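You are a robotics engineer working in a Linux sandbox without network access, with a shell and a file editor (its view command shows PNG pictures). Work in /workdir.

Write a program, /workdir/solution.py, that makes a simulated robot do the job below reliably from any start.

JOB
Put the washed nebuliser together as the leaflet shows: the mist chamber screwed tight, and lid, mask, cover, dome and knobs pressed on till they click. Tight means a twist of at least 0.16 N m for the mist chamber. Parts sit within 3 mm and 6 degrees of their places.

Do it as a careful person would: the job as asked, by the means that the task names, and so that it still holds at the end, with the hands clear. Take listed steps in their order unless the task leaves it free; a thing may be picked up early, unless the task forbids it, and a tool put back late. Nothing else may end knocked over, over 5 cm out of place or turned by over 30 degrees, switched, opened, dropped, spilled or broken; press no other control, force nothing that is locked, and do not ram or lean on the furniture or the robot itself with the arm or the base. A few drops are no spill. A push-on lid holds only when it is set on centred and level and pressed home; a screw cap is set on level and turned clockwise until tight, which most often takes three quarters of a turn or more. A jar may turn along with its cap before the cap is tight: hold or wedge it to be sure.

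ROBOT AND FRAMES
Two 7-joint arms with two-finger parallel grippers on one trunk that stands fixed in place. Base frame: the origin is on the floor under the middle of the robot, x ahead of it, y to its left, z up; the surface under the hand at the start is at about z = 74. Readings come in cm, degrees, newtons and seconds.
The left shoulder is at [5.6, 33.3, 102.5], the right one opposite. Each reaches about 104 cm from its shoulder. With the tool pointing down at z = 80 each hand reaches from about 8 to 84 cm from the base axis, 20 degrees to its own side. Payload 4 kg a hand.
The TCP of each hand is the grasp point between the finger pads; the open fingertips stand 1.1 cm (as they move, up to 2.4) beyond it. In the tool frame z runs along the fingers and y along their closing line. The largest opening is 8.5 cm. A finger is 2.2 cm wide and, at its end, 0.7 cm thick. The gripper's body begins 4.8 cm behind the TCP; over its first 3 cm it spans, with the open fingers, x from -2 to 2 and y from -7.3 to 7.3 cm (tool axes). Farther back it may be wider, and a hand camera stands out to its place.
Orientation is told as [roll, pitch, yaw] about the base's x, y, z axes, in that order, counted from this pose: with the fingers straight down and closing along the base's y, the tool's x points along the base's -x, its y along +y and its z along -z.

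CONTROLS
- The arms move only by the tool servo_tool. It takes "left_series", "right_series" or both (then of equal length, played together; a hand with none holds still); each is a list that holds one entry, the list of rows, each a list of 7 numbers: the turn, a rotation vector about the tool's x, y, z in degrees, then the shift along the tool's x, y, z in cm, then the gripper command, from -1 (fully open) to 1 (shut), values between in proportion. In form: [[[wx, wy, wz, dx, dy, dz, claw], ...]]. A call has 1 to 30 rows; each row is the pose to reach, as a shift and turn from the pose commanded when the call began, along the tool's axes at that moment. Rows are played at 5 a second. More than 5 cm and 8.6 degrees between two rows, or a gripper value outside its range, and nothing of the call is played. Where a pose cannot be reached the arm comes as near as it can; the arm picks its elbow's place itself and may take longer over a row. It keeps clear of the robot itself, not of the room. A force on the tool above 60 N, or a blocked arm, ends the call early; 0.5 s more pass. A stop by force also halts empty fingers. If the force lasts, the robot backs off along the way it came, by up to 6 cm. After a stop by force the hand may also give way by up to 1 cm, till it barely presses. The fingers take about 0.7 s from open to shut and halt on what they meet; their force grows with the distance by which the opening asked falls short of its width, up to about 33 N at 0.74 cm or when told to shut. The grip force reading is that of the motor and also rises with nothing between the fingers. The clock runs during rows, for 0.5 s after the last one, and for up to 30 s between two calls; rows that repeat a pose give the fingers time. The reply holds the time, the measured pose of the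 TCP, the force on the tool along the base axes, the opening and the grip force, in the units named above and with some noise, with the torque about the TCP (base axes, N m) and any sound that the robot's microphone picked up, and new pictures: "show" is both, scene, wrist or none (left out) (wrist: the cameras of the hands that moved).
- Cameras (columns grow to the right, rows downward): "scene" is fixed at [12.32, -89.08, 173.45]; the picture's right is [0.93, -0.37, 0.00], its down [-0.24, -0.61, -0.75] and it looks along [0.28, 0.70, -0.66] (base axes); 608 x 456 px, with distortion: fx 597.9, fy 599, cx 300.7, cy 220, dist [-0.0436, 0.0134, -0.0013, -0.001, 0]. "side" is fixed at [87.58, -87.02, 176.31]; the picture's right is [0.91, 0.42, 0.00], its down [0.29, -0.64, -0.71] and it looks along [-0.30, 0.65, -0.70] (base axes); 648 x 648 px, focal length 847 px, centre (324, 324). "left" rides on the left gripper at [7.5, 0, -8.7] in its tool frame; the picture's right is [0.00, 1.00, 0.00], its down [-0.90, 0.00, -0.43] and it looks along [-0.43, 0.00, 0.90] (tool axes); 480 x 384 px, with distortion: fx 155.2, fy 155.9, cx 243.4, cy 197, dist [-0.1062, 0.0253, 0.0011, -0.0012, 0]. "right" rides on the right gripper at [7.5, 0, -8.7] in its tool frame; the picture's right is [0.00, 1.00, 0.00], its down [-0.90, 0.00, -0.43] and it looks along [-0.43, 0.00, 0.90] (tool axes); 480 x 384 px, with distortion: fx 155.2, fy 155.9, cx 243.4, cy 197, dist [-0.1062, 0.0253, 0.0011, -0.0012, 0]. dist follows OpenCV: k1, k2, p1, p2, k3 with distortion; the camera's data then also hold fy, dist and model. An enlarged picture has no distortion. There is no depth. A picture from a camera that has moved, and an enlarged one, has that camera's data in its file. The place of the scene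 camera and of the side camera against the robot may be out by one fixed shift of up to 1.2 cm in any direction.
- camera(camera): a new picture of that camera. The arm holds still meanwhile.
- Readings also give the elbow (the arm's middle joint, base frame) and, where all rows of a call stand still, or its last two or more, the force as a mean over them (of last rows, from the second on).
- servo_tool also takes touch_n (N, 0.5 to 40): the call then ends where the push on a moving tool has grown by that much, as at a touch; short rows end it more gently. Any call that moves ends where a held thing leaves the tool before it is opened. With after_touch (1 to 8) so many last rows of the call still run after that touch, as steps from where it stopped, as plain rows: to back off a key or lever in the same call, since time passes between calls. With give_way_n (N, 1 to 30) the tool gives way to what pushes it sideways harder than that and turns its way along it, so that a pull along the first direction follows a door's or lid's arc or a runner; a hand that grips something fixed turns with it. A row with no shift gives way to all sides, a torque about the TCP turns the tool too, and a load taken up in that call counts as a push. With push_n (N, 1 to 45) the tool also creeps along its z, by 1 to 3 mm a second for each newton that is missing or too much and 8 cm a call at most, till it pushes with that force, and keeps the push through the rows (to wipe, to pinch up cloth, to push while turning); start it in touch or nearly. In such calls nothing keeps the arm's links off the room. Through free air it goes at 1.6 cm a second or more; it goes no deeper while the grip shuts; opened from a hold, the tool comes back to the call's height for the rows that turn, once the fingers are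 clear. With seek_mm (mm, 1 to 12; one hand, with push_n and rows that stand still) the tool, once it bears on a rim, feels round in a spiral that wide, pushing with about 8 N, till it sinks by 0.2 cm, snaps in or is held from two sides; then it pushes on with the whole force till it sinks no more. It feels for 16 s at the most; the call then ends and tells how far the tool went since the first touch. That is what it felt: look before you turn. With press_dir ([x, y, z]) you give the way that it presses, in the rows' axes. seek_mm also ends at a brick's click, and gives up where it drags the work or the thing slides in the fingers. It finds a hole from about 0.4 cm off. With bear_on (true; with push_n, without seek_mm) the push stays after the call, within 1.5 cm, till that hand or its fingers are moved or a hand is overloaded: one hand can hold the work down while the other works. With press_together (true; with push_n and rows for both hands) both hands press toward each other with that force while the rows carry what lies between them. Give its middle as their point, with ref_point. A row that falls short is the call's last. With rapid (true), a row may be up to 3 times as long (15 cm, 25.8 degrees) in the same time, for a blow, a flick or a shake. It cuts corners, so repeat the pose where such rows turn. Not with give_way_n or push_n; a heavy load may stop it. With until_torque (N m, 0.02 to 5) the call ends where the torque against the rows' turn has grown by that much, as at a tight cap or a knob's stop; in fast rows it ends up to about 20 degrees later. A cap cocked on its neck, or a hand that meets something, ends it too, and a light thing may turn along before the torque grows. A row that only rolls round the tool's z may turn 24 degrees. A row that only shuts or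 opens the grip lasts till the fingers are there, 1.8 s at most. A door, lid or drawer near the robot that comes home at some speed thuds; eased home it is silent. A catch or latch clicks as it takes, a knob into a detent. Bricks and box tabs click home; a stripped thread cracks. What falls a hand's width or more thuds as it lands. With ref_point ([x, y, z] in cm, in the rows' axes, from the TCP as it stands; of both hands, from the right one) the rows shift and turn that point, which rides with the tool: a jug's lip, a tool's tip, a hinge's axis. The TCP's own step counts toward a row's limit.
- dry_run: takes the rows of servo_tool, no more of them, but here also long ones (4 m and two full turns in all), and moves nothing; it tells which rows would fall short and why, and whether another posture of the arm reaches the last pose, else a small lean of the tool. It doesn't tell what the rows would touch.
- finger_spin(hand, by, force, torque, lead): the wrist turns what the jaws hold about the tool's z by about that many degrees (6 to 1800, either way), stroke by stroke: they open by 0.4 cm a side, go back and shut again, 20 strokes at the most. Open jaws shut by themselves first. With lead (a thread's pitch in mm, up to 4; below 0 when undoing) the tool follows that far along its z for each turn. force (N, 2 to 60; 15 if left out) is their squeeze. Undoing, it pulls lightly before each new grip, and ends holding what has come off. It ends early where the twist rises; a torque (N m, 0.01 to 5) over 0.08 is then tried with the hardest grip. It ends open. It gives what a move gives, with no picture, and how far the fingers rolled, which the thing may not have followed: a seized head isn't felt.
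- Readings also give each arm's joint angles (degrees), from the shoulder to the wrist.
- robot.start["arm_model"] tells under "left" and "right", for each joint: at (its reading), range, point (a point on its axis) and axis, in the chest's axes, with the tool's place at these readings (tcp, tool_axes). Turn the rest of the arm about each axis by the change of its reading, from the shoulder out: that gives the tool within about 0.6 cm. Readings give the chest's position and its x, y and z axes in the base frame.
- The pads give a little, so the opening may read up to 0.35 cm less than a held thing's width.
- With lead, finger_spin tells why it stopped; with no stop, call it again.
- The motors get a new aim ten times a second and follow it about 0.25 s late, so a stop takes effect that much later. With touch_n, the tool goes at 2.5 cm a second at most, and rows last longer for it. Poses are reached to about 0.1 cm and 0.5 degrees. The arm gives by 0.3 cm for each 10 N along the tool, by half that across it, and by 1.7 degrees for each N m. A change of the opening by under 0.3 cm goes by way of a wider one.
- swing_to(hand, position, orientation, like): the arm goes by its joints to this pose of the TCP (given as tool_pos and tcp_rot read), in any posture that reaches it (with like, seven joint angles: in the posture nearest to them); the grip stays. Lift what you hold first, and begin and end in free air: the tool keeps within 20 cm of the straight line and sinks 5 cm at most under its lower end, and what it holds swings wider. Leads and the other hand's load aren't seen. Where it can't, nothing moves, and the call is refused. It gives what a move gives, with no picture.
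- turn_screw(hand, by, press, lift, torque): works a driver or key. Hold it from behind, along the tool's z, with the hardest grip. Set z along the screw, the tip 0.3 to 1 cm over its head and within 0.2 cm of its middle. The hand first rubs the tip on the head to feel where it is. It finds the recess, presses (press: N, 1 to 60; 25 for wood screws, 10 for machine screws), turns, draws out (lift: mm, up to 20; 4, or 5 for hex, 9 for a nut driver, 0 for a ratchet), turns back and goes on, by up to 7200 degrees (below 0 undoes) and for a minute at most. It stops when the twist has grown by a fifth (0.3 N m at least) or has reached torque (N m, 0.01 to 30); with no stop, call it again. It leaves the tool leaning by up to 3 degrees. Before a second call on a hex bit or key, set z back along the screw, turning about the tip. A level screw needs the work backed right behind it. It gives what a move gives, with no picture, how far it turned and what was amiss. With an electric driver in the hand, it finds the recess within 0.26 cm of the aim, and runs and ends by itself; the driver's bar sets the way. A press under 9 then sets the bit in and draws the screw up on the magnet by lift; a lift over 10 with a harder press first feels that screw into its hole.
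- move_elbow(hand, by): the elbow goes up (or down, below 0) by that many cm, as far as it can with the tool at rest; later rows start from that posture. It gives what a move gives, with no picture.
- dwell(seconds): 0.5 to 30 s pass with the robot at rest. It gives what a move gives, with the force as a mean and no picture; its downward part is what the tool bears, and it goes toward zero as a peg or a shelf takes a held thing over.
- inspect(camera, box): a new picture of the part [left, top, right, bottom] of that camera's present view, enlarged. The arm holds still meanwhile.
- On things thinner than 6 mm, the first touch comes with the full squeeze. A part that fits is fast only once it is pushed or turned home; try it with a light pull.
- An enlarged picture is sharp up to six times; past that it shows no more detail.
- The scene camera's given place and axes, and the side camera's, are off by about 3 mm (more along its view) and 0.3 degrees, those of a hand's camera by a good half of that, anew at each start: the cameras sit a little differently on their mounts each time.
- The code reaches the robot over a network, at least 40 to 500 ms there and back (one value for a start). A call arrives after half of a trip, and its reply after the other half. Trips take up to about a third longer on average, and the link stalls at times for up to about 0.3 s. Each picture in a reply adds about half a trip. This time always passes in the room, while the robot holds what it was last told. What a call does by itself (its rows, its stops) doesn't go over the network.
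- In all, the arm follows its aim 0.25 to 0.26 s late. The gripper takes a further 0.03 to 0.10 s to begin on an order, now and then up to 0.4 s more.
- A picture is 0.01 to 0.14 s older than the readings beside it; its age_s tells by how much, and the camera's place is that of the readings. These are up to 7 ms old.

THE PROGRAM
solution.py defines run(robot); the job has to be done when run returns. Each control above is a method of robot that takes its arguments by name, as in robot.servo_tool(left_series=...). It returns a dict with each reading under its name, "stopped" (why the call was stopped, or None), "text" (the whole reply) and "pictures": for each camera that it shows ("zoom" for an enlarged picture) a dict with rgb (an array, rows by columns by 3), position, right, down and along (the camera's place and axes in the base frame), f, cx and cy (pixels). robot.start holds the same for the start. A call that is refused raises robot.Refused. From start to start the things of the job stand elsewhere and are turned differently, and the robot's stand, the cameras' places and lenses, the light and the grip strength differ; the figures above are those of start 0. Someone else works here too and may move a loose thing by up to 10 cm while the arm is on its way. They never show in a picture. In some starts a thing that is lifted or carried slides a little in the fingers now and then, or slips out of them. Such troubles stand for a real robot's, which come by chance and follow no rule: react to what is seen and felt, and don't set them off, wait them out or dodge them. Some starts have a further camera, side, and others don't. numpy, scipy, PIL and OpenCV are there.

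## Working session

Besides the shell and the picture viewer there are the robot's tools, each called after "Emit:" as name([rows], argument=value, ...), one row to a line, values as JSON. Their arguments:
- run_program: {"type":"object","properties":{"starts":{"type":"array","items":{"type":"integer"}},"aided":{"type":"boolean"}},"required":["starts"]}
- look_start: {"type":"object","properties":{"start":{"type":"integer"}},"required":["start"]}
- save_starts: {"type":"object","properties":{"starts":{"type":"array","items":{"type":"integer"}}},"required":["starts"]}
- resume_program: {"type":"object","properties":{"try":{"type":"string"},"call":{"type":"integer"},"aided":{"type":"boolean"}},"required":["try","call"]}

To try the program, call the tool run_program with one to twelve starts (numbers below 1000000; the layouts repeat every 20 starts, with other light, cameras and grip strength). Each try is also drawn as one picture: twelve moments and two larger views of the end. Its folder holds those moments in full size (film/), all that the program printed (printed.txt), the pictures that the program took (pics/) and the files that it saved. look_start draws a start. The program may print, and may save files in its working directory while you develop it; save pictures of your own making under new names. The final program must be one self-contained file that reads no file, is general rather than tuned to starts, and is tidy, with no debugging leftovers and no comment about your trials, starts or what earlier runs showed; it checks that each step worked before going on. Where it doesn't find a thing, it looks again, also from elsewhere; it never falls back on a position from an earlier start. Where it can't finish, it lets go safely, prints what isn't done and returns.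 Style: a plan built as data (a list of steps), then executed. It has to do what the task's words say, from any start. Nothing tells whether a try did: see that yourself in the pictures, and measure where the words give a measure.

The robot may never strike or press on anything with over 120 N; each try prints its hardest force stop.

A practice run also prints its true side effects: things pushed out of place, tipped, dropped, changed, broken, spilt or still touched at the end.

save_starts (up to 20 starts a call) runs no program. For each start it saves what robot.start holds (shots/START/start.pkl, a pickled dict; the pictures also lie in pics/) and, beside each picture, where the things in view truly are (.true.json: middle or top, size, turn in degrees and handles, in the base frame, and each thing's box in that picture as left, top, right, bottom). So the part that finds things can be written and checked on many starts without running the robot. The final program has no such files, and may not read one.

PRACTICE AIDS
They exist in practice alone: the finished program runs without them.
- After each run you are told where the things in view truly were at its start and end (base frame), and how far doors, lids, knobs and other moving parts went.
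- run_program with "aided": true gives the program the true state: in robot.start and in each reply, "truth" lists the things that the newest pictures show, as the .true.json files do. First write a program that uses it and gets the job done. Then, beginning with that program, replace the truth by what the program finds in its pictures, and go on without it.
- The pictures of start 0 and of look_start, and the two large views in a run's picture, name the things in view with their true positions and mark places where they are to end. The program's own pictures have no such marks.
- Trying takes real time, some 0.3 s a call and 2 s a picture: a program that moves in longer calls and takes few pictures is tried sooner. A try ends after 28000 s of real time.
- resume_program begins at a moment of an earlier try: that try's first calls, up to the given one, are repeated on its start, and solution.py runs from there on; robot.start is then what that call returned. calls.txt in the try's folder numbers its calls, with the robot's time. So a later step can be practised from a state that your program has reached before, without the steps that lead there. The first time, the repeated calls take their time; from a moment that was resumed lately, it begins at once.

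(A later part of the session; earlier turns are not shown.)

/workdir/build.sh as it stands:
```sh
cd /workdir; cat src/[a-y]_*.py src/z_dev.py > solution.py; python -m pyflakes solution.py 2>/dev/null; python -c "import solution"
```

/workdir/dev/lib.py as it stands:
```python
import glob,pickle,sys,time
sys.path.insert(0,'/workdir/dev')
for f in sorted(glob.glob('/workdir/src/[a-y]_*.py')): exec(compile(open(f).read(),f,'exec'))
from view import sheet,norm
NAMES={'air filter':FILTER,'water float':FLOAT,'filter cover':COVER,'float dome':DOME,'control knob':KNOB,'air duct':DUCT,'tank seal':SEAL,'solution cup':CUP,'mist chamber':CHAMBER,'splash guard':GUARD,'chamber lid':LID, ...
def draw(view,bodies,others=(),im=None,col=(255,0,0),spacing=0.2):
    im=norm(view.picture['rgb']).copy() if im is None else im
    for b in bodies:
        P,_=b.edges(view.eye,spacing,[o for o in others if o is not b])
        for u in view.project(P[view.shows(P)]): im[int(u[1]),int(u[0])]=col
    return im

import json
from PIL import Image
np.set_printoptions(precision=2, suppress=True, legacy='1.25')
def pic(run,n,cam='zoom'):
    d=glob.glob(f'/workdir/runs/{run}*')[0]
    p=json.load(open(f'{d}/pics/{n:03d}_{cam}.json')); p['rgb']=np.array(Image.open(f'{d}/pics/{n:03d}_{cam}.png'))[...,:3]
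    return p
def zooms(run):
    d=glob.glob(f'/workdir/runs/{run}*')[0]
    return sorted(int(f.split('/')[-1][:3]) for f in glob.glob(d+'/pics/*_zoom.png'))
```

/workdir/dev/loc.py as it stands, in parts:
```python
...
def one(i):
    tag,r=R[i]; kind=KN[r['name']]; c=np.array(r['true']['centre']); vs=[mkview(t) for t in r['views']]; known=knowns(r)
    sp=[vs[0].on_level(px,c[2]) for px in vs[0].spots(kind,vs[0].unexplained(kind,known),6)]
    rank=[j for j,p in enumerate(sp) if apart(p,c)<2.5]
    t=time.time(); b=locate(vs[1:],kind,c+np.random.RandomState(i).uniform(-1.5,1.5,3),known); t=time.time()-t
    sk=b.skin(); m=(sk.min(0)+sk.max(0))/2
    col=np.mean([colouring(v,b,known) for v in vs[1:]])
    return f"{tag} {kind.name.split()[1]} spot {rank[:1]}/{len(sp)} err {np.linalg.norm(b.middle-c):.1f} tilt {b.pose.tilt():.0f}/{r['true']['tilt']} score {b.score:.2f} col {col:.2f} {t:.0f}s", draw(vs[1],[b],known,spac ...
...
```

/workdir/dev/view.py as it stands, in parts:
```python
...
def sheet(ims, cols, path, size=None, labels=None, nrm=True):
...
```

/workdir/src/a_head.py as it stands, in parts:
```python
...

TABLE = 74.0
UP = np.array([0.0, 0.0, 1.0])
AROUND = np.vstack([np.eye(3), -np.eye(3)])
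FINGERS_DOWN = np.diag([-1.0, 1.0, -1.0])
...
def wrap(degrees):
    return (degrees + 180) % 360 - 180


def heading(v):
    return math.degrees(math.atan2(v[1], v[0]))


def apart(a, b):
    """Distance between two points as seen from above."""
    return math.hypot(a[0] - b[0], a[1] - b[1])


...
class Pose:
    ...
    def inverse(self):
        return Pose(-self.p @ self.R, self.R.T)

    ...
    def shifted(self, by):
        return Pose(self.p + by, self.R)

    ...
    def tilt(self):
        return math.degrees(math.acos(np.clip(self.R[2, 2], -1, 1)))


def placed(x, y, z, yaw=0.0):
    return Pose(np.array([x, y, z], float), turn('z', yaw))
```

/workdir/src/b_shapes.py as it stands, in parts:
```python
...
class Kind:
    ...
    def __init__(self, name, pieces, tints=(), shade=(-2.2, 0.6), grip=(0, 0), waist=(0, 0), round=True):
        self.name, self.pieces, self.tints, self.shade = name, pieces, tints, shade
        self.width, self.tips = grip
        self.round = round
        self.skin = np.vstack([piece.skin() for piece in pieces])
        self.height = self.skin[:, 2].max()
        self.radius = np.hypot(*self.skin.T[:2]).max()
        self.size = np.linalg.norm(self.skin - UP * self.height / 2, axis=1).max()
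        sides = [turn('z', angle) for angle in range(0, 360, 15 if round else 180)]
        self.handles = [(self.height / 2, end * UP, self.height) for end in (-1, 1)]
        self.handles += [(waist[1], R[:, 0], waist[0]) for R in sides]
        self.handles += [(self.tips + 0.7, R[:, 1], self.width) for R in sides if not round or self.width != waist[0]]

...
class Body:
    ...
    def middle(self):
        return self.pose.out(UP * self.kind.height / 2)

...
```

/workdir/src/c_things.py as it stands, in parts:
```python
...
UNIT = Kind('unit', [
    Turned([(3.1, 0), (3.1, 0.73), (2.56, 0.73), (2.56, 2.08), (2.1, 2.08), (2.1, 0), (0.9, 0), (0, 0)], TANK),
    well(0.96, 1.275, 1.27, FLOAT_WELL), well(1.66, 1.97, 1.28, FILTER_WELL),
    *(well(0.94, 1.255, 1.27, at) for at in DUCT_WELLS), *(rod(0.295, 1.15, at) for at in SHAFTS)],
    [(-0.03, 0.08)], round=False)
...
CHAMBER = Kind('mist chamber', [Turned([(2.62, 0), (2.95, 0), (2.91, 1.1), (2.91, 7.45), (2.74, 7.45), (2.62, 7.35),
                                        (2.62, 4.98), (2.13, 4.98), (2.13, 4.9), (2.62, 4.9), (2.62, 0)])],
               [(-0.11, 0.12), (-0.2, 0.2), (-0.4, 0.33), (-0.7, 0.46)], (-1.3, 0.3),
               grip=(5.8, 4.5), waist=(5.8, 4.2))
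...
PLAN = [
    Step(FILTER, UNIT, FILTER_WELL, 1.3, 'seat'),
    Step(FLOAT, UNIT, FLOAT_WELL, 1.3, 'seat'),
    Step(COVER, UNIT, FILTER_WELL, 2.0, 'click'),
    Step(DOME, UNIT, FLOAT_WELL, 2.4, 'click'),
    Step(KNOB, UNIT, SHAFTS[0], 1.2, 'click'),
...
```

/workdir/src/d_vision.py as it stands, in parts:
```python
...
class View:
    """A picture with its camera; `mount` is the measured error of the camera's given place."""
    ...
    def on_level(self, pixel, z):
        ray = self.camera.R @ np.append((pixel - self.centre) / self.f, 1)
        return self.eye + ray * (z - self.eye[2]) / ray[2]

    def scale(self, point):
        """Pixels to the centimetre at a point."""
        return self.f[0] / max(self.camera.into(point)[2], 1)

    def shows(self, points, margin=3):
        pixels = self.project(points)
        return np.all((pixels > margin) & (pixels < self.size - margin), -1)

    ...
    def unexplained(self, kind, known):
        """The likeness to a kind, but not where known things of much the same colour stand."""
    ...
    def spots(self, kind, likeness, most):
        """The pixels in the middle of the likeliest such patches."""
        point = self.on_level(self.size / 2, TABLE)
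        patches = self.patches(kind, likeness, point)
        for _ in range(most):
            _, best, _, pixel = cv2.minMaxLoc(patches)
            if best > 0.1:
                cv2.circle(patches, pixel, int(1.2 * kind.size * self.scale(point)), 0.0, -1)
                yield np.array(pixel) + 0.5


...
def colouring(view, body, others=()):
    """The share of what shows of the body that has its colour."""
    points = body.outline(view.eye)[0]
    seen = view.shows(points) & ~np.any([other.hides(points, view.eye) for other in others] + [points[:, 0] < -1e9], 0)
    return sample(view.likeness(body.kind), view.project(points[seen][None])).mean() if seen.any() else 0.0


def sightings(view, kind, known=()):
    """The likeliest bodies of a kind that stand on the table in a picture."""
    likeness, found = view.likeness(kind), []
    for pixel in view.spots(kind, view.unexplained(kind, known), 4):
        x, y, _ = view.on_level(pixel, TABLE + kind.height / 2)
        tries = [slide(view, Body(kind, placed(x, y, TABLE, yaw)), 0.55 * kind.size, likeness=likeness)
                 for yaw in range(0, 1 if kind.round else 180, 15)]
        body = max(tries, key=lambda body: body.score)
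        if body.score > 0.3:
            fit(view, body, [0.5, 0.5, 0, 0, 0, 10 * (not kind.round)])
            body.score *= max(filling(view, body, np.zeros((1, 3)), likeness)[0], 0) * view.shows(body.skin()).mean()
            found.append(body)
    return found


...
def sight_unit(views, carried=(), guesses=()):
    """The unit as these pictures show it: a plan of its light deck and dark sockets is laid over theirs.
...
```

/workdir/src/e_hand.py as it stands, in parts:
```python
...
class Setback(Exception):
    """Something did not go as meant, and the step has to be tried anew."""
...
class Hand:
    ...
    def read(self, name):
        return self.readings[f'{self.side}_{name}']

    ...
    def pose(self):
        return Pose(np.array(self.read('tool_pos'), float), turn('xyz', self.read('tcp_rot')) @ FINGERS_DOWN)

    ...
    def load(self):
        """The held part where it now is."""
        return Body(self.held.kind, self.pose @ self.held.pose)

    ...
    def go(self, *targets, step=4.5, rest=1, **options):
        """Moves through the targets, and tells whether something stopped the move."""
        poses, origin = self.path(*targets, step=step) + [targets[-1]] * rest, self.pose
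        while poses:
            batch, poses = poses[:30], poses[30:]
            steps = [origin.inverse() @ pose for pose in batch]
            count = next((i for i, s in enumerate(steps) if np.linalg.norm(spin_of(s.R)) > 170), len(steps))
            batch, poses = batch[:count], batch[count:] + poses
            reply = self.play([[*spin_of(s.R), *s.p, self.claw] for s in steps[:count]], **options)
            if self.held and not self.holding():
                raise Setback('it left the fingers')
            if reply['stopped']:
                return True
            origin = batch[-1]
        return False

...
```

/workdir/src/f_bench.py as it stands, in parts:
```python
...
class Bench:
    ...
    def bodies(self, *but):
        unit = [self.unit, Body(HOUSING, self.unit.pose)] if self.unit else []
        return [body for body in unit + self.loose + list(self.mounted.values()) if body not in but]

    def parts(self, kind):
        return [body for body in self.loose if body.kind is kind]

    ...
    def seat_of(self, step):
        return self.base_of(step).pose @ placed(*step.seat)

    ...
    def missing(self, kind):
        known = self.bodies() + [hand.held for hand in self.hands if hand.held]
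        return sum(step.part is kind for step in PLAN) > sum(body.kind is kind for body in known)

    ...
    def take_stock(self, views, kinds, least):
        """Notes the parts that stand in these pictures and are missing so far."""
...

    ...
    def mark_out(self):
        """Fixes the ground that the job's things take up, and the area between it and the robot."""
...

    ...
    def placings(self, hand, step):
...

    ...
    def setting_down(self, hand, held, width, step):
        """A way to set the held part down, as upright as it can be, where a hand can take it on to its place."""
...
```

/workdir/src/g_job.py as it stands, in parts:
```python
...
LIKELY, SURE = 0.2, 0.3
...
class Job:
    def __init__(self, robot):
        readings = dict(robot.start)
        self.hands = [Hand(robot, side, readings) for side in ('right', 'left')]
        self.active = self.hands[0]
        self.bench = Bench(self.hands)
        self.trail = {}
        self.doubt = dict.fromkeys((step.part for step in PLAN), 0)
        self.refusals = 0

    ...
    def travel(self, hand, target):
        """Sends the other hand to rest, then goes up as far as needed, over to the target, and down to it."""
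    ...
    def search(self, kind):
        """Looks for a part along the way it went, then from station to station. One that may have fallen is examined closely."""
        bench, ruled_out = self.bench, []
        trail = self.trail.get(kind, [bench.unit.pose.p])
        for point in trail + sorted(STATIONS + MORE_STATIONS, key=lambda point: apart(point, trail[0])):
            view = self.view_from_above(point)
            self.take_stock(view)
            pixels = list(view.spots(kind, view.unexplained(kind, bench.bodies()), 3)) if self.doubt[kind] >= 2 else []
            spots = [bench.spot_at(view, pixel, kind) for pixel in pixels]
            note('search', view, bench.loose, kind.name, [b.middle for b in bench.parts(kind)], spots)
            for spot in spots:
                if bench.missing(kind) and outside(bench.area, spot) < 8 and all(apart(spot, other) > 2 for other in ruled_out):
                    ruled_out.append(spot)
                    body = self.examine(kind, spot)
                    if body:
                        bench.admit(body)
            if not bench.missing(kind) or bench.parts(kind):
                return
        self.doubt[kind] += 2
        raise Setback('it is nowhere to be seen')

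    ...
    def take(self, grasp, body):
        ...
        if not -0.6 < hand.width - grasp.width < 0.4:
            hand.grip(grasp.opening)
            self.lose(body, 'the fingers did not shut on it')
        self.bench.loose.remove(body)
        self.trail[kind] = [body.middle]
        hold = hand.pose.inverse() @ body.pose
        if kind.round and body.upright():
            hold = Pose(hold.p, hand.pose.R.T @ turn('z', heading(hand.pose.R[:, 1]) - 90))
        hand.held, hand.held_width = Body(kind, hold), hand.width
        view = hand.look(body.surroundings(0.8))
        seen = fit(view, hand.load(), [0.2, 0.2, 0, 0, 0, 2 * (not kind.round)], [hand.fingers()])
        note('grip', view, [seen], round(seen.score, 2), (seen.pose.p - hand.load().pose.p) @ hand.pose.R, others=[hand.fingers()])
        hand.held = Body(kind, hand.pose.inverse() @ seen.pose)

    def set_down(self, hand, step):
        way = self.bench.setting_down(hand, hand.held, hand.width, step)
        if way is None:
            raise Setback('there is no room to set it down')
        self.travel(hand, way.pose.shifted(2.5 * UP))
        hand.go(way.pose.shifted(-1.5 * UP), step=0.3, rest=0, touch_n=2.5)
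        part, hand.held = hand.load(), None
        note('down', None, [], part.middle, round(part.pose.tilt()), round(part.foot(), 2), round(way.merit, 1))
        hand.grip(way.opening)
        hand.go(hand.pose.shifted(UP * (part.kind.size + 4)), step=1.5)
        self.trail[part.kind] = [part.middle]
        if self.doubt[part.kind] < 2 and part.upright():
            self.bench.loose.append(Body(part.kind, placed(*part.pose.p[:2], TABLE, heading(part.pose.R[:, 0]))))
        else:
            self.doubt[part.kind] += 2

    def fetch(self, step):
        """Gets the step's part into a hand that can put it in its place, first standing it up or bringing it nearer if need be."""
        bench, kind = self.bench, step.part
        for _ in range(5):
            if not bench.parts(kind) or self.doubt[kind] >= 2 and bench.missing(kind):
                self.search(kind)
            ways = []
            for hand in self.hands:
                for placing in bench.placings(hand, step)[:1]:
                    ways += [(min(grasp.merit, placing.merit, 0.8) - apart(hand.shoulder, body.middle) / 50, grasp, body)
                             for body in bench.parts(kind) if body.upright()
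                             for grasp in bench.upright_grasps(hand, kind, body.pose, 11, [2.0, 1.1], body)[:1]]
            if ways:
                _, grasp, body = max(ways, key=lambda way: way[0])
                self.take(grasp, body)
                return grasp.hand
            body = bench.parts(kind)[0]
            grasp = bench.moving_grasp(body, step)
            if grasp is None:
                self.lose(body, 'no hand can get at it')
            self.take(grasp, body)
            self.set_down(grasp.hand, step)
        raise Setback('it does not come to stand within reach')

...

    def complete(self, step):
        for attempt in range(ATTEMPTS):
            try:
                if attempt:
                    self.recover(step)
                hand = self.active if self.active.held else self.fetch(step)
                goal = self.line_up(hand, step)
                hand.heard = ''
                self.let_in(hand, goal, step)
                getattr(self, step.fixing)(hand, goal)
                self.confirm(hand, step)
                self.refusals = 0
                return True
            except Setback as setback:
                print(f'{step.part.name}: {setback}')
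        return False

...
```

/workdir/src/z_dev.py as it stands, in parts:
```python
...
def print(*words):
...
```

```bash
    return max(best, fit(views, Body(kind, over), freedom, known, reaches[2:]), key=lambda body: body.support)''','''    over = best.pose @ Pose(UP * kind.height, turn('x', 180))
    tries = [Body(kind, pose.shifted(rise * UP)) for pose in (best.pose, over) for rise in np.linspace(-1, 1, 5)]
    return max([best] + [fit(views, body, freedom, known, reaches[1:]) for body in tries], key=lambda body: body.support)''')
sub(D,'''def sight_unit(views, others=()):
    """The unit as these pictures show it: a plan of its light deck and dark sockets is laid over theirs."""''','''def sight_unit(views, carried=(), guesses=()):
    """The unit as these pictures show it: a plan of its light deck and dark sockets is laid over theirs.

    carried: the parts on it, in its own frame; guesses: poses that it may have.
    """''')
sub(D,'''    unit = Body(UNIT, placed(*max(best)[1:]))
    return align(max(views, key=lambda view: view.shows(unit.skin()).mean()), unit, 1.0, others)''','''    peaks = [peak for i, peak in enumerate(best) if peak > best[i - 1] and peak > best[(i + 1) % len(best)]]
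    tries = [Body(UNIT, pose) for pose in [*guesses, *(placed(*peak[1:]) for peak in sorted(peaks)[-5:])]]
    tries = [align(max(views, key=lambda view: view.shows(unit.skin()).mean()), unit, 1.0,
                   [Body(body.kind, unit.pose @ body.pose) for body in carried]) for unit in tries]
    return max(tries, key=lambda unit: unit.support)''')
sub(D,'''        x = least_squares(misses, np.zeros(9)).x
        misses(x)
''','''        x = least_squares(misses, np.zeros(9)).x
        if abs(misses(x)).mean() > 0.1:
            return None
''')
sub('src/z_dev.py',"""j7={self.read('joint angles')[6]}\"""","""J{[round(a) for a in self.read('joint angles')]}\"""")
E
sh build.sh; sed -n 1,60p dev/g2.py
```

```text
import sys,pickle; sys.path.insert(0,'dev')
from vis import *; from view import sheet,norm
from scipy.optimize import least_squares
T,o=pickle.load(open('runs/006_start1/geo.pkl','rb'))
U=T[0]; c=np.array(U['centre']); 
views=[View(p) for rd,p in o if 'dist' not in p]
par=dict(top=81,tx=-6.12,ty=.8,fx=1.32,fy=-.41,d1x=-1.3,d1y=5.03,d2x=3.33,d2y=5.03,ax=8.56,ay=3.6,k1x=3.72,k1y=-4.64,k2x=8.95,k2y=-4.04,
 tri=2.1,tro=2.55,th=2.2,tfr=3.12,tfh=.7,tdr=.9,fri=.95,fro=1.27,fh=1.3,dri=.95,dro=1.27,dh=1.3,ari=1.7,aro=2.0,ah=1.3,kr=.3,kh=1.1,
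 m0=.138,m1=.272,m2=-.027,m3=-.02,m4=-.2,m5=.2)
names=list(par)
def shapes(q):
    well=lambda a:[(q[a+'ri'],0),(q[a+'ri'],q[a+'h']),(q[a+'ro'],q[a+'h']),(q[a+'ro'],0)]
    return [('t',[(0,0),(q['tdr'],0),(q['tri'],0),(q['tri'],q['th']),(q['tro'],q['th']),(q['tro'],q['tfh']),(q['tfr'],q['tfh']),(q['tfr'],0)]),
     ('f',well('f')),('d1',well('d')),('d2',well('d')),('a',well('a')),('k1',[(0,q['kh']),(q['kr'],q['kh']),(q['kr'],0)]),('k2',[(0,q['kh']),(q['kr'],q['kh']),(q['kr'],0)])]
Ru=Rot.from_euler('z',U['yaw'],degrees=True).as_matrix()
def org(q,n): return np.array([c[0],c[1],q['top']])+Ru@[q[n+'x'],q[n+'y'],0]
x=np.array(list(par.values()),float)
for it,reach in enumerate((6,5,4,3,3,2.5)):
    q=dict(zip(names,x)); obs=[]; ims=[]
    for v in views:
        v.remount(x[-6:]); im=norm(v.rgb).copy()
        for si,(n,prof) in enumerate(shapes(q)):
            O=org(q,n); P,Tn,I=turned_edges(prof,v.eye-O,0.1)
            uv,nn=normals(v,P+O,Tn); k=v.inside(uv,8)
            if k.sum()<10: continue
            P,I,uv,nn=P[k],I[k],uv[k],nn[k]
            off,g=find_edges(v,uv,nn,reach)
            dark=v.sample(v.tone,uv[None])[0].mean(1)
            for u in uv: im[int(u[1]),int(u[0])]=(255,0,0)
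            pr=np.array(prof); i0=I%100; i1=np.where(I>=100,i0+1,i0)
            dz=pr[i1,1]-pr[i0,1]; s=np.where(I>=100,(P[:,2]-pr[i0,1])/np.where(dz==0,1,dz),0)
            obs.append((v,si,i0,i1,s,np.arctan2(P[:,1],P[:,0]),uv+off[:,None]*nn,nn,np.sqrt(np.clip(g/.15,0,1))*(g<1.2)))
        ims.append(im)
    free=np.array([n!='top' and (it>=2 or n[-1] in 'xy' or n[0]=='m') for n in names])
    def res(y):
        xx=x.copy(); xx[free]=y; q=dict(zip(names,xx)); sh=shapes(q); out=[]
        for v in views: v.remount(xx[-6:])
        for v,si,i0,i1,s,a,tg,nn,w in obs:
            pr=np.array(sh[si][1]); rz=pr[i0]+(pr[i1]-pr[i0])*s[:,None]
            P=np.stack([rz[:,0]*np.cos(a),rz[:,0]*np.sin(a),rz[:,1]],1)+org(q,sh[si][0])
            out.append(((v.project(P)-tg)*nn).sum(1)*w)
        out.append(xx[-6:]/[.2,.2,.2,.2,.2,.2])
        return np.concatenate(out)
    r=least_squares(res,x[free],loss='cauchy',f_scale=max(.7,reach/4),max_nfev=8); x[free]=r.x
    print(it,np.median(abs(r.fun)))
print({n:round(float(v),3) for n,v in zip(names,x)})
sheet(ims[:4]+ims[6:10]+ims[18:22],4,'v/a.png',nrm=False)
```

```bash
cd /workdir && cat > dev/ed.py <<'E'
import re
def sub(f,a,b,n=1):
    f='/workdir/src/'+[x for x in __import__('os').listdir('/workdir/src') if x.startswith(f+'_')][0]
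    s=open(f).read(); assert a in s,(f,a); open(f,'w').write(s.replace(a,b) if n==0 else s.replace(a,b,n))
E
python - <<'E'
exec(open('/workdir/dev/ed.py').read())
sub('b'," for R in sides if not round or self.width != waist[0]]"," for R in sides]")
sub('g',"refusals","strikes",0)
sub('g','''            if not bench.missing(kind) or bench.parts(kind):
                return
        self.doubt[kind] += 2
        raise Setback('it is nowhere to be seen')''','''            if not bench.missing(kind):
                return
        if not bench.parts(kind):
            self.doubt[kind] += 2
            raise Setback('it is nowhere to be seen')''')
sub('g',"        hand.held, hand.held_width = Body(kind, hold), hand.width\n","        hand.held, hand.held_width, self.strikes = Body(kind, hold), hand.width, 0\n")
sub('g',"            self.take(grasp, body)\n            self.set_down(","            self.take(grasp, body)\n            self.strikes = 2\n            self.set_down(")
sub('g',"        self.strikes *= bool(hand.held)\n","")
sub('g',"                self.strikes = 0\n                return True","                return True")
sub('g',"    def complete(self, step):\n","    def complete(self, step):\n        self.bench.tried = []\n")
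sub('g',"        self.travel(hand, way.pose.shifted(2.5 * UP))","        self.bench.tried.append(way.pose)\n        self.travel(hand, way.pose.shifted(2.5 * UP))")
E
sh build.sh; ls shots | head -30
cat > dev/plan.py <<'E'
exec(open('/workdir/dev/lib.py').read())
from multiprocessing import Pool
L=pickle.load(open('/workdir/dev/layouts.pkl','rb'))
def note(*a,**k): pass
class Fake:
    def __init__(s,n): s.start=pickle.load(open(f'/workdir/shots/{n}/start.pkl','rb'))
def make(n):
    job=Job(Fake(n)); b=job.bench
    for t in L[n]:
        if t['name']=='nebuliser unit': b.unit=Body(UNIT,placed(*t['centre'][:2],TABLE,t['yaw']))
        elif t['name'] in NAMES: b.loose.append(Body(NAMES[t['name']],placed(*t['centre'][:2],TABLE,t['yaw'])))
    b.mark_out(); return job
def one(n):
    job=make(n); b=job.bench; row=f'{n}:'
    class Stop(Exception): pass
    for step in PLAN:
        if not b.parts(step.part): row+=' MISSING'; b.mounted[step]=Body(step.part,b.seat_of(step)); continue
        got=[]
        def take(g,body): got.append((g,body)); b.loose.remove(body); g.hand.held=Body(body.kind,g.pose.inverse()@body.pose)
        def down(h,step):
            w=b.setting_down(h,h.held,got[-1][0].width,step); p=w.pose@h.held.pose; h.held=None; b.loose.append(Body(step.part,placed(*p.p[:2],TABLE,heading(p.R[:,0])))); got.append((w,None))
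        job.take,job.set_down=take,down
        t=time.time()
        try: h=job.fetch(step)
        except Setback as e: row+=f' <{step.part.name} {e}>'; b.mounted[step]=Body(step.part,b.seat_of(step)); continue
        h.held=None; p=b.placings(h,step)[0]; g=got[-1][0]
        if len(got)>1 or g.merit<.5 or p.room<.3: row+=f" {step.part.name.split()[1]}[{' '.join(f'{x.hand.side[0]}{x.room:.1f}/{x.merit:.1f}/{180-Pose(x.pose.p,x.pose.R).tilt():.0f}' for x,_ in got)} > {p.room:.1f} {time.time()-t:.0f}s]"
        b.mounted[step]=Body(step.part,b.seat_of(step))
    return row
if __name__=='__main__':
    with Pool(2) as p: print('\n'.join(p.map(one,range(20),1)))
E
OMP_NUM_THREADS=1 python dev/plan.py
```

```text
0
1
10
11
12
13
14
15
16
17
18
19
2
3
4
5
6
7
8
9
0: cover[r2.0/1.8/10 r2.0/2.0/10 r2.0/2.0/0 > 0.6 9s] knob[r2.0/2.0/10 r2.0/2.0/10 l2.0/1.8/0 > 0.4 8s] cup[l2.0/1.8/10 l2.0/2.0/10 r2.0/2.0/0 > 2.0 7s] chamber[l2.0/1.9/10 l2.0/2.0/10 l2.0/2.0/0 > 2.0 12s]
1:
2:
3:
4:
5: chamber[l2.0/1.7/0 l2.0/2.0/0 r2.0/2.0/0 > 2.0 13s]
6:
7:
8:
9:
10:
11:
12:
13:
14: knob[r2.0/1.8/10 r2.0/1.9/10 r2.0/2.0/0 > 0.4 7s] cup[l2.0/1.8/0 l2.0/2.0/0 r2.0/2.0/0 > 2.0 13s] guard[l2.0/1.8/0 l2.0/2.0/0 r2.0/2.0/0 > 2.0 9s] lid[l2.0/1.7/0 l2.0/2.0/0 r2.0/2.0/0 > 2.0 10s] mask[l2.0/1.7/0 l2.0/2.0/0 r2.0/2.0/0 > 2.0 13s]
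15: lid[l1.8/1.4/10 l2.0/1.7/10 r2.0/2.0/0 > 2.0 9s]
16:
17:
18:
19:
```

```bash
cd /workdir && cat > dev/surv.py <<'E'
exec(open('/workdir/dev/plan.py').read().split("def one")[0])
cv2.setNumThreads(1)
def one(d):
    run=d.split('/')[-1]; n=int(run.split('start')[1])%20; Z=zooms(run+'/../'+run) if 0 else sorted(int(f.split('/')[-1][:3]) for f in glob.glob(d+'/pics/*_zoom.png'))
    def P(k):
        p=json.load(open(f'{d}/pics/{k:03d}_zoom.json')); p['rgb']=np.array(Image.open(f'{d}/pics/{k:03d}_zoom.png'))[...,:3]; return p
    t=time.time(); views=[View(P(k)) for k in Z[:10]]
    job=Job(Fake(n)); b=job.bench; b.unit=sight_unit(views); t1=time.time()-t
    U=L[n][0]; b.take_stock(views,job.doubt,LIKELY)
    row=f"{run} unit {b.unit.score:.2f} {apart(b.unit.pose.p,U['centre']):.1f} {wrap(heading(b.unit.pose.R[:,0])-U['yaw']):.0f} n={len(b.loose)} min {min(x.score for x in b.loose):.2f} {t1:.0f}+{time.time()-t-t1:.0f}s"
    for x in b.loose:
        e=min([apart(x.middle,t['centre']) for t in L[n] if NAMES.get(t['name']) is x.kind]+[99])
        if e>0.8: row+=f' {x.kind.name}:{e:.1f}@{x.score:.2f}'
    return row+''.join(' NO '+k.name for k in job.doubt if b.missing(k))
with Pool(2) as p: print('\n'.join(p.map(one,sum([sorted(glob.glob(f'/workdir/runs/{a}*')) for a in sys.argv[1:]],[]),1)))
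E
OMP_NUM_THREADS=1 python dev/surv.py 013 014 015 016
```

```text
013_start0 unit 0.85 0.1 -0 n=13 min 0.61 3+28s
013_start1 unit 0.77 0.3 0 n=13 min 0.49 3+29s
013_start14 unit 0.64 0.3 -1 n=13 min 0.46 4+32s
013_start9 unit 0.83 0.4 0 n=13 min 0.31 4+29s
014_start0 unit 0.85 0.1 -0 n=13 min 0.61 4+29s
014_start14 unit 0.65 0.3 -1 n=13 min 0.39 3+32s
014_start2 unit 0.70 0.2 -0 n=13 min 0.62 3+22s
014_start4 unit 0.70 0.1 -0 n=13 min 0.56 3+19s
014_start5 unit 0.77 0.2 0 n=13 min 0.57 3+23s
014_start6 unit 0.74 0.4 0 n=13 min 0.55 2+18s
014_start7 unit 0.77 0.2 0 n=13 min 0.55 2+17s
014_start8 unit 0.74 0.4 0 n=13 min 0.51 2+15s
015_start10 unit 0.73 0.1 -0 n=13 min 0.55 2+14s
015_start11 unit 0.83 0.1 -1 n=13 min 0.62 2+14s
016_start12 unit 0.85 0.4 -0 n=13 min 0.48 2+19s
016_start13 unit 0.67 0.4 -0 n=12 min 0.50 2+14s NO mist chamber
016_start16 unit 0.81 0.3 0 n=13 min 0.43 2+18s
016_start17 unit 0.85 0.2 0 n=13 min 0.38 2+16s
016_start18 unit 0.80 0.2 -0 n=13 min 0.46 2+17s
```

```bash
cd /workdir && cat > /tmp/a.py <<'E'
exec(open('/workdir/dev/plan.py').read().split("def one")[0])
d='/workdir/runs/016_start13'; n=13
Z=sorted(int(f.split('/')[-1][:3]) for f in glob.glob(d+'/pics/*_zoom.png'))
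def P(k):
    p=json.load(open(f'{d}/pics/{k:03d}_zoom.json')); p['rgb']=np.array(Image.open(f'{d}/pics/{k:03d}_zoom.png'))[...,:3]; return p
views=[View(P(k)) for k in Z[:10]]; job=make(n); b=job.bench; c=b.parts(CHAMBER)[0]; print(c.middle,b.unit.pose.p); b.loose=[]
ims=[]
for v in views:
    if v.shows(c.middle[None]).all():
        s=sightings(v,CHAMBER,b.bodies()); print([(x.middle,round(x.score,2)) for x in s],[v.on_level(p,77.7) for p in v.spots(CHAMBER,v.unexplained(CHAMBER,b.bodies()),4)], colouring(v,c))
        ims+=[draw(v,[c]),np.dstack([(v.unexplained(CHAMBER,b.bodies())*255).astype(np.uint8)]*3)]
sheet(ims,2,'/workdir/v/a.png',nrm=False)
E
python /tmp/a.py
```

```text
[30.6  26.1  77.72] [47.9  0.7 74. ]
[(array([12.61, 25.91, 77.72]), 0.02), (array([13.93, 25.26, 77.72]), 0.04)] [array([10.19, 23.43, 77.7 ]), array([12.64, 16.95, 77.7 ]), array([15.72, 23.83, 77.7 ]), array([14.23, 12.97, 77.7 ])] 0.7980102
```

View /workdir/v/a.png

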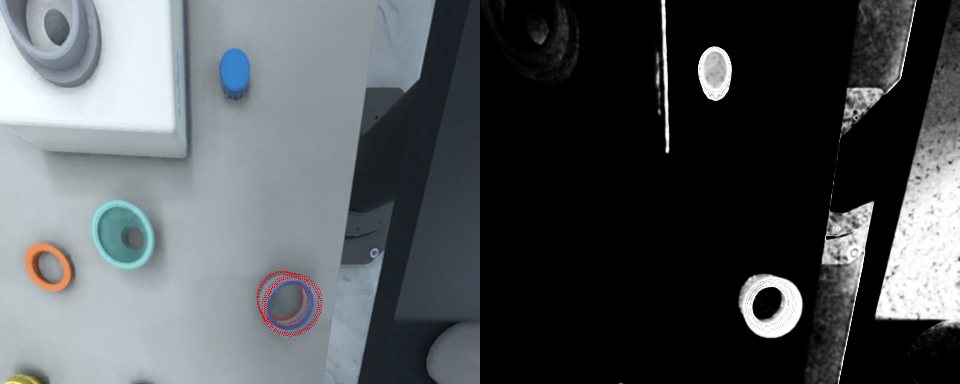

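```bash
cd /workdir && python - <<'E'
exec(open('/workdir/dev/ed.py').read())
sub('d','''        """The pixels in the middle of the likeliest such patches."""
        point = self.on_level(self.size / 2, TABLE)
        patches = self.patches(kind, likeness, point)
        for _ in range(most):
            _, best, _, pixel = cv2.minMaxLoc(patches)
            if best > 0.1:
                cv2.circle(patches, pixel, int(1.2 * kind.size * self.scale(point)), 0.0, -1)
                yield np.array(pixel) + 0.5
''','''        """The pixels in the middle of the likeliest such patches, leaving out those on the robot's own stand."""
        point, found = self.on_level(self.size / 2, TABLE), []
        patches = self.patches(kind, likeness, point)
        while len(found) < most and patches.max() > 0.1:
            pixel = cv2.minMaxLoc(patches)[3]
            cv2.circle(patches, pixel, 1 + int(1.2 * kind.size * self.scale(point)), 0.0, -1)
            if self.on_level(np.array(pixel), TABLE)[0] > NEAREST:
                found.append(np.array(pixel) + 0.5)
        return found
''')
sub('d',"view.unexplained(kind, known), 4)","view.unexplained(kind, known), 6)")
sub('a',"TABLE = 74.0\n","TABLE = 74.0\nNEAREST = 18.0\n")
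sub('g',"list(view.spots(kind, view.unexplained(kind, bench.bodies()), 3))","view.spots(kind, view.unexplained(kind, bench.bodies()), 3)")
E
OMP_NUM_THREADS=1 python dev/surv.py 016 013 | cut -c1-150; sed -i 's/vs\[0\].spots(kind,vs\[0\].unexplained(kind,known),6)/vs[0].spots(kind,vs[0].unexplained(kind,known),6)/' dev/loc.py; OMP_NUM_THREADS=1 python dev/loc.py 12.0 12.3 13.6 16.6 17.7 13.3 13.2 16.0 17.3 17.5
```

```text
016_start12 unit 0.85 0.4 -0 n=13 min 0.48 3+26s
016_start13 unit 0.67 0.4 -0 n=13 min 0.45 3+21s
016_start16 unit 0.81 0.3 0 n=13 min 0.43 3+33s
016_start17 unit 0.85 0.2 0 n=13 min 0.38 3+33s
016_start18 unit 0.80 0.2 -0 n=13 min 0.46 3+27s
013_start0 unit 0.85 0.1 -0 n=13 min 0.61 3+29s
013_start1 unit 0.77 0.3 0 n=13 min 0.49 3+22s
013_start14 unit 0.64 0.3 -1 n=13 min 0.46 3+27s
013_start9 unit 0.83 0.4 0 n=13 min 0.31 2+25s
12.0 filter spot [0]/1 err 0.1 tilt 28/29 score 0.76 col 0.84 16s
12.3 dome spot [0]/6 err 0.2 tilt 110/72 score 0.80 col 0.85 14s
13.2 cover spot [0]/6 err 0.2 tilt 180/180 score 0.89 col 0.90 16s
13.3 dome spot [0]/1 err 0.1 tilt 87/90 score 0.85 col 0.94 14s
13.6 seal spot [0]/1 err 0.1 tilt 0/0 score 0.87 col 0.89 15s
16.0 filter spot [0]/6 err 0.2 tilt 18/18 score 0.84 col 0.69 14s
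16.6 seal spot [0]/2 err 0.1 tilt 6/6 score 0.87 col 0.89 14s
17.3 dome spot [0]/1 err 0.1 tilt 0/0 score 0.98 col 0.83 9s
17.5 knob spot [0]/4 err 0.1 tilt 42/43 score 0.95 col 0.69 8s
17.7 seal spot [0]/1 err 0.1 tilt 69/69 score 0.95 col 0.81 9s
```

```bash
cd /workdir && sh build.sh
```

```text
(no output)
```

Emit:
run_program(starts=[18,14,12], aided=true)

```text
start 18: the program ran to its end; ended at 1237 s after 539 calls; force stops 0; side effects: nb chamber is still touched; picture: runs/017_start18/film.png
truly, at the start (base frame, cm): nebuliser unit middle [44.2, 7.1, 78.6], turned -97.0 degrees; tank seal middle [30.5, -1.1, 74.7], turned 24.0 degrees; solution cup middle [58.4, 31.7, 75.8], turned 54.0 degrees; splash guard middle [35.3, 38.8, 75.6], turned 18.0 degrees; air duct middle [41.0, -35.5, 76.0], turned -3.0 degrees; air filter middle [31.6, -9.6, 75.0], turned -94.0 degrees; water float middle [69.3, -29.7, 75.2], turned -33.0 degrees; mist chamber middle [58.1, 20.1, 77.7], turned -23.0 degrees; chamber lid middle [29.6, 17.2, 75.7], turned -123.0 degrees; round face mask middle [30.6, 29.6, 76.7], turned 11.0 degrees; filter cover middle [56.4, -25.3, 75.2], turned -95.0 degrees; float dome middle [32.7, -19.8, 75.7], turned 68.0 degrees; control knob middle [54.8, -8.7, 74.9], turned 69.0 degrees; control knob middle [56.6, 1.0, 74.9], turned -22.0 degrees; nebuliser leaflet middle [74.0, 0.0, 87.3], turned -90.0 degrees; clamp bar middle [47.0, 48.5, 74.6], turned -90.0 degrees
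truly, at the end (base frame, cm): nebuliser unit middle [49.6, 30.7, 78.7], turned 115.0 degrees; tank seal middle [52.1, 24.5, 83.9], turned -1.0 degrees; solution cup middle [51.8, 24.7, 84.2], turned -62.0 degrees; splash guard middle [35.3, 38.8, 75.6], turned 18.0 degrees; air duct middle [44.8, 29.4, 83.2], turned -65.0 degrees; air filter middle [42.8, 36.7, 82.2], turned 121.0 degrees; water float middle [49.5, 32.0, 82.3], turned -135.0 degrees; mist chamber middle [51.6, 24.8, 85.7], turned -21.0 degrees; chamber lid middle [29.6, 17.2, 75.7], turned -123.0 degrees; round face mask middle [30.6, 29.6, 76.7], turned 11.0 degrees; filter cover middle [42.9, 36.8, 82.4], turned 148.0 degrees; float dome middle [49.5, 32.0, 82.8], turned -61.0 degrees; control knob middle [52.3, 35.9, 81.9], turned -30.0 degrees; control knob middle [49.6, 40.4, 81.9], turned 158.0 degrees; clamp bar middle [47.0, 48.5, 74.6], turned -90.0 degrees; black lead middle [31.7, -54.0, 74.3]
[6] water float: a finger came down on something
[62] mist chamber: the unit is not to be seen
[87] mist chamber: it is nowhere to be seen
[110] mist chamber: it left the fingers
[116] mist chamber: it is not where it was seen
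[132] mist chamber: it has slid in the fingers
[137] mist chamber: the unit is not to be seen
[142] mist chamber: the unit is not to be seen
[147] mist chamber: the unit is not to be seen
[152] mist chamber: the unit is not to be seen
[157] mist chamber: the unit is not to be seen
[162] mist chamber: the unit is not to be seen
[167] mist chamber: the unit is not to be seen
[167] clearing the hands: the hand met something on its way
[167] clearing the hands: the hand met something on its way
[167] clearing the hands: the hand met something on its way
[167] Not done: mist chamber, splash guard, chamber lid, face mask

start 14: the program ran to its end; ended at 2287 s after 862 calls; force stops 0; side effects: nb chamber is still touched; picture: runs/017_start14/film.png
truly, at the start (base frame, cm): nebuliser unit middle [59.7, -15.0, 78.6], turned 86.0 degrees; tank seal middle [45.7, 7.7, 74.7], turned -172.0 degrees; solution cup middle [45.4, 28.0, 75.8], turned 141.0 degrees; splash guard middle [68.5, 4.5, 75.6], turned -145.0 degrees; air duct middle [42.2, -13.3, 76.0], turned -6.0 degrees; air filter middle [46.9, -4.9, 75.0], turned -101.0 degrees; water float middle [38.8, -30.0, 75.2], turned -106.0 degrees; mist chamber middle [54.8, 14.6, 77.7], turned -72.0 degrees; chamber lid middle [66.3, 14.8, 75.7], turned 105.0 degrees; round face mask middle [54.6, 30.0, 76.7], turned 99.0 degrees; filter cover middle [49.7, -43.4, 75.2], turned -45.0 degrees; float dome middle [45.5, -30.6, 75.7], turned 114.0 degrees; control knob middle [38.7, -5.3, 74.9], turned 50.0 degrees; control knob middle [76.2, -4.1, 74.9], turned -63.0 degrees; thumb nut middle [46.5, 39.0, 74.8], turned 90.0 degrees; clamp bar middle [62.0, 38.5, 74.6], turned -90.0 degrees
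truly, at the end (base frame, cm): nebuliser unit middle [40.7, -21.6, 78.6], turned -116.0 degrees; tank seal middle [44.0, -16.4, 83.1], turned -118.0 degrees; solution cup middle [43.9, -16.4, 83.4], turned 24.0 degrees; splash guard middle [68.5, 4.5, 75.6], turned -145.0 degrees; air duct middle [44.7, -24.5, 83.0], turned -115.0 degrees; air filter middle [40.3, -30.7, 82.0], turned 154.0 degrees; water float middle [39.8, -22.5, 82.2], turned 65.0 degrees; mist chamber middle [44.0, -16.4, 85.6], turned -138.0 degrees; chamber lid middle [66.3, 14.8, 75.7], turned 105.0 degrees; round face mask middle [54.6, 30.0, 76.7], turned 99.0 degrees; filter cover middle [40.3, -30.7, 82.3], turned 99.0 degrees; float dome middle [39.8, -22.5, 82.7], turned -72.0 degrees; control knob middle [35.0, -22.9, 81.9], turned -179.0 degrees; control knob middle [33.3, -27.8, 81.9], turned 145.0 degrees; thumb nut middle [46.5, 51.0, 74.8], turned 90.0 degrees; thumb nut middle [46.5, 45.0, 74.8], turned 90.0 degrees
[9] air filter: it does not sit in its place
[14] air filter: no hand can get at it
[30] filter cover: it is not where it was seen
[80] mist chamber: the hand met something on its way
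[105] mist chamber: it is nowhere to be seen
[146] mist chamber: the hand met something on its way
[146] mist chamber: it left the fingers
[195] mist chamber: it is not where it was seen
[221] mist chamber: it is not where it was seen
[247] mist chamber: it is not where it was seen
[275] mist chamber: it has slid in the fingers
[280] mist chamber: the unit is not to be seen
[285] mist chamber: the unit is not to be seen
[290] mist chamber: the unit is not to be seen
[295] mist chamber: the unit is not to be seen
[295] clearing the hands: the hand met something on its way
[295] clearing the hands: the hand met something on its way
[295] clearing the hands: the hand met something on its way
[295] Not done: mist chamber, splash guard, chamber lid, face mask

start 12: the program ran to its end; ended at 1015 s after 444 calls; force stops 0; side effects: none; picture: runs/017_start12/film.png
truly, at the start (base frame, cm): nebuliser unit middle [44.0, -12.0, 78.6], turned -90.0 degrees; tank seal middle [57.8, 2.8, 74.7], turned -58.0 degrees; solution cup middle [28.0, 2.5, 75.8], turned -89.0 degrees; splash guard middle [27.2, -6.6, 75.6], turned 1.0 degrees; air duct middle [46.6, -48.9, 76.0], turned 149.0 degrees; air filter middle [31.2, -28.9, 75.0], turned 10.0 degrees; water float middle [44.9, -34.3, 75.2], turned -27.0 degrees; mist chamber middle [60.8, 19.7, 77.7], turned 169.0 degrees; chamber lid middle [50.6, 11.6, 75.7], turned 108.0 degrees; round face mask middle [40.5, 20.1, 76.7], turned -171.0 degrees; filter cover middle [57.6, -13.7, 75.2], turned -27.0 degrees; float dome middle [31.1, -20.0, 75.7], turned 148.0 degrees; control knob middle [44.8, -41.0, 74.9], turned 149.0 degrees; control knob middle [59.1, -20.7, 74.9], turned -101.0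 degrees; battery pack middle [60.0, -62.0, 80.8], turned -90.0 degrees; black plug middle [44.6, -66.0, 74.7], turned -90.0 degrees
truly, at the end (base frame, cm): nebuliser unit middle [44.5, -8.4, 78.6], turned -90.0 degrees; tank seal middle [45.3, -2.1, 83.1], turned -3.0 degrees; solution cup middle [45.3, -2.1, 83.4], turned -81.0 degrees; splash guard middle [45.2, -2.1, 88.7], turned 7.0 degrees; air duct middle [49.6, -9.3, 83.0], turned 90.0 degrees; air filter middle [48.1, -16.7, 82.0], turned 37.0 degrees; water float middle [44.2, -9.6, 82.2], turned 4.0 degrees; mist chamber middle [45.3, -2.2, 85.6], turned 10.0 degrees; chamber lid middle [45.3, -2.2, 90.3], turned 93.0 degrees; round face mask middle [45.3, -2.2, 92.5], turned 160.0 degrees; filter cover middle [48.1, -16.8, 82.3], turned 2.0 degrees; float dome middle [44.1, -9.6, 82.7], turned 164.0 degrees; control knob middle [39.9, -12.0, 81.9], turned -121.0 degrees; control knob middle [40.5, -17.2, 81.9], turned -119.0 degrees; thumb nut middle [31.5, 46.0, 74.8], turned 90.0 degrees; thumb nut middle [31.5, 52.0, 74.8], turned 90.0 degrees
[1] air filter: it is not where it was seen
[44] air duct: it does not sit in its place
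[53] air duct: it did not go in
[55] air duct: it has slid in the fingers
[99] The nebuliser is put together.
```

```bash
cd /workdir && for s in 18 14 12; do echo == $s; grep "^#\|^!!" runs/017_start$s/log.txt | grep -v "touch\|press\|grip" | cut -c1-150 > /tmp/l$s; done; sed -n 1,14p /tmp/l18; grep -n -A12 "spin" /tmp/l18 | head -40; echo; sed -n 1,24p /tmp/l14;  grep -A12 "spin" /tmp/l14 | head -14; echo; grep -A22 "pick air duct" /tmp/l12 | head -30
```

```text
== 18
== 14
== 12
#    mount 3 [ 0.09  0.12 -0.    0.16 -0.25 -0.06]
#    mount 3 [-0.01 -0.12 -0.26  0.13 -0.07 -0.04]
#    survey knob 0.83 seal 0.76 lid 0.75 knob 0.72 cup 0.71 float 0.68 guard 0.60 mask 0.58 filter 0.57 cover 0.57 dome 0.56 chamber 0.50 duct 0.42
#[1] pick air filter right 0.89 [-0.03  0.03  0.  ] 2.0 2.0
#[3] hold air filter (0.98, array([ 0.  ,  0.  , -0.03]), 0.8) (0.97, array([-0.  ,  0.  , -0.03]), 0.9) 
#[4] base 0.88 [-0.05  0.03  0.  ]
#[5] check 0.8 [0.04 0.04 0.09] 0.4
#[6] pick water float right 0.94 [-0.03 -0.01  0.  ] 1.6 2.0
!! water float: a finger came down on something
#[7] unit 0.62 [0.   0.06 0.  ]
#[8] search water float [array([ 69.33, -29.67,  75.18])] []
#[9] pick water float right 0.93 [-0.09  0.04  0.  ] 1.6 2.0
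#[11] hold water float (0.92, array([0.  , 0.07, 0.03]), 0.6) (0.93, array([ 0.11,  0.07, -0.09]), 1.0) 
#[12] base 0.88 [ 0.01 -0.09  0.  ]
52:#    spin 531.0 the twist at the wrist rose to the torque asked for [-0.04 -0.01  0.  ]
53-#[57] check 0.36 [ 0.12  0.37 -0.05] 0.7
54-#[58] unit 0.37 [14.56  9.65  0.  ]
55-#[59] unit 0.26 [-13.77  16.4    0.  ]
56-#[60] unit 0.44 [13.59 -1.78  0.  ]
57-#[61] unit 0.46 [3.45 2.96 0.  ]
58-#[62] unit 0.33 [15.02 -9.76  0.  ]
59-!! mist chamber: the unit is not to be seen
60-#[63] unit 0.58 [9.96 6.88 0.  ]
61-#[64] search mist chamber [] []
62-#[65] search mist chamber [] []
63-#[66] search mist chamber [] []
64-#[67] search mist chamber [] []

#    mount 3 [-0.11  0.18 -0.34  0.33 -0.16  0.  ]
#    mount 3 [ 0.26  0.17 -0.43 -0.03 -0.2  -0.1 ]
#    survey dome 0.79 lid 0.78 guard 0.74 filter 0.70 cup 0.68 float 0.68 seal 0.65 mask 0.64 knob 0.63 cover 0.63 knob 0.62 chamber 0.57 duct 0.44
#[1] pick air filter right 0.89 [-0.02  0.05  0.  ] 2.0 2.0
#[3] hold air filter (0.94, array([-0.01, -0.  , -0.09]), 0.3) (0.95, array([-0.03, -0.  , -0.07]), 0.3) 
#[4] base 0.85 [-0.03 -0.03  0.  ]
#[5] check 0.56 [0.18 0.15 0.37] 1.1
#[6] unit 0.67 [ 0.05 -0.    0.  ]
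#[7] examine air filter 0.74 0.74 [56.86 -6.38 82.  ] [56.83 -6.37 82.09] 177
#[8] examine air filter 0.74 0.74 [56.86 -6.38 82.  ] [56.83 -6.37 82.09] 177
#[9] examine air filter 0.74 0.74 [56.86 -6.38 82.  ] [56.83 -6.37 82.09] 177
!! air filter: it does not sit in its place
#[10] unit 0.68 [-0.01 -0.01  0.  ]
#[11] search air filter [] [array([56.84, -6.47, 83.35]), array([30.88, -4.37, 75.35])]
#[12] examine air filter 0.7 0.76 [56.84 -6.47 83.35] [56.83 -6.36 82.12] 176
#[13] examine air filter 0.7 0.76 [56.84 -6.47 83.35] [56.83 -6.36 82.12] 176
#[14] examine air filter 0.7 0.76 [56.84 -6.47 83.35] [56.83 -6.36 82.12] 176
!! air filter: no hand can get at it
#[15] unit 0.69 [0.   0.01 0.  ]
#[16] search air filter [] [array([56.75, -6.42, 83.35]), array([33.05, -2.56, 75.35])]
#[17] examine air filter 0.67 0.76 [56.75 -6.42 83.35] [56.84 -6.34 82.07] 1
#[18] examine air filter 0.67 0.76 [56.75 -6.42 83.35] [56.84 -6.34 82.07] 1
#[19] examine air filter 0.67 0.76 [56.75 -6.42 83.35] [56.84 -6.34 82.07] 1
#[20] pick air filter right 0.86 [0.01 0.01 0.  ] -0.2 1.1
#    spin 502.0 the twist at the wrist rose to the torque asked for [-0.05  0.03 -0.02]
#[76] check 0.22 [-0.4  -0.42  0.12] 0.2
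#[77] unit 0.4 [18.18 -6.45  0.  ]
#[78] unit 0.27 [16.53 -0.69  0.  ]
#[79] unit 0.25 [ -4.83 -17.55   0.  ]
#[80] unit 0.16 [-26.3    0.94   0.  ]
!! mist chamber: the hand met something on its way
#[81] unit 0.57 [ 2.94 -6.07  0.  ]
#[82] search mist chamber [] []
#[83] search mist chamber [] []
#[84] search mist chamber [] []
#[85] search mist chamber [] []
#[86] search mist chamber [] []

#[36] pick air duct right 0.75 [-0.06  0.08  0.  ] 1.8 2.0
#[38] hold air duct (0.78, array([-0.01,  0.06, -0.12]), 0.6) (0.84, array([-0.18,  0.06,  0.  ]), 3.3) 
#[39] base 0.84 [ 0.   -0.09  0.  ]
#[40] check 0.87 [-0.02 -0.2  -0.19] 0.1
#[41] unit 0.62 [ 0.09 -0.03  0.  ]
#[42] examine air duct 0.68 0.87 [ 49.16 -12.83  83.  ] [ 49.3  -12.88  83.01] 14
#[43] examine air duct 0.68 0.87 [ 49.16 -12.83  83.  ] [ 49.3  -12.88  83.01] 14
#[44] examine air duct 0.68 0.87 [ 49.16 -12.83  83.  ] [ 49.3  -12.88  83.01] 14
!! air duct: it does not sit in its place
#[45] unit 0.59 [ 0.27 -0.03  0.  ]
#[46] search air duct [] [array([ 49.05, -12.54,  83.45]), array([70.64, -0.31, 76.7 ]), array([ 48.93, -16.32,  83.45])]
#[47] examine air duct 0.7 0.86 [ 49.05 -12.54  83.45] [ 49.03 -13.07  82.79] 5
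#[48] examine air duct 0.7 0.86 [ 49.05 -12.54  83.45] [ 49.03 -13.07  82.79] 5
#[49] examine air duct 0.7 0.86 [ 49.05 -12.54  83.45] [ 49.03 -13.07  82.79] 5
#[50] pick air duct right 0.76 [0.01 0.66 0.  ] -0.2 1.1
#[52] hold air duct (0.66, array([0.  , 0.09, 0.  ]), 4.9) (0.69, array([-0.46,  0.07, -1.1 ]), 27.8) 
#[53] base 0.77 [0.05 0.01 0.  ]
#    seek [-0.03 -0.1   1.12]
#    seek [ 0.3 -0.6  1.1]
!! air duct: it did not go in
#[54] unit 0.71 [-0.46  0.05  0.  ]
#[55] hold air duct (0.64, array([ 0.01, -0.04, -0.01]), 4.6) (0.82, array([-1.05, -0.02, -1.27]), 24.8) SLID
!! air duct: it has slid in the fingers
#[56] unit 0.7 [0.   0.03 0.  ]
#    down [ 44.76 -35.02  77.72] 0 75.71 1.7
#[57] search air duct [] [array([ 44.86, -33.51,  76.7 ])]
#[58] examine air duct 0.74 0.87 [ 44.86 -33.51  76.7 ] [ 44.8  -33.83  75.89] 1
#[59] examine air duct 0.74 0.87 [ 44.86 -33.51  76.7 ] [ 44.8  -33.83  75.89] 1
#[60] examine air duct 0.74 0.87 [ 44.86 -33.51  76.7 ] [ 44.8  -33.83  75.89] 1
#[61] pick air duct right 0.87 [-0.03  0.03  0.  ] 1.8 2.0
```

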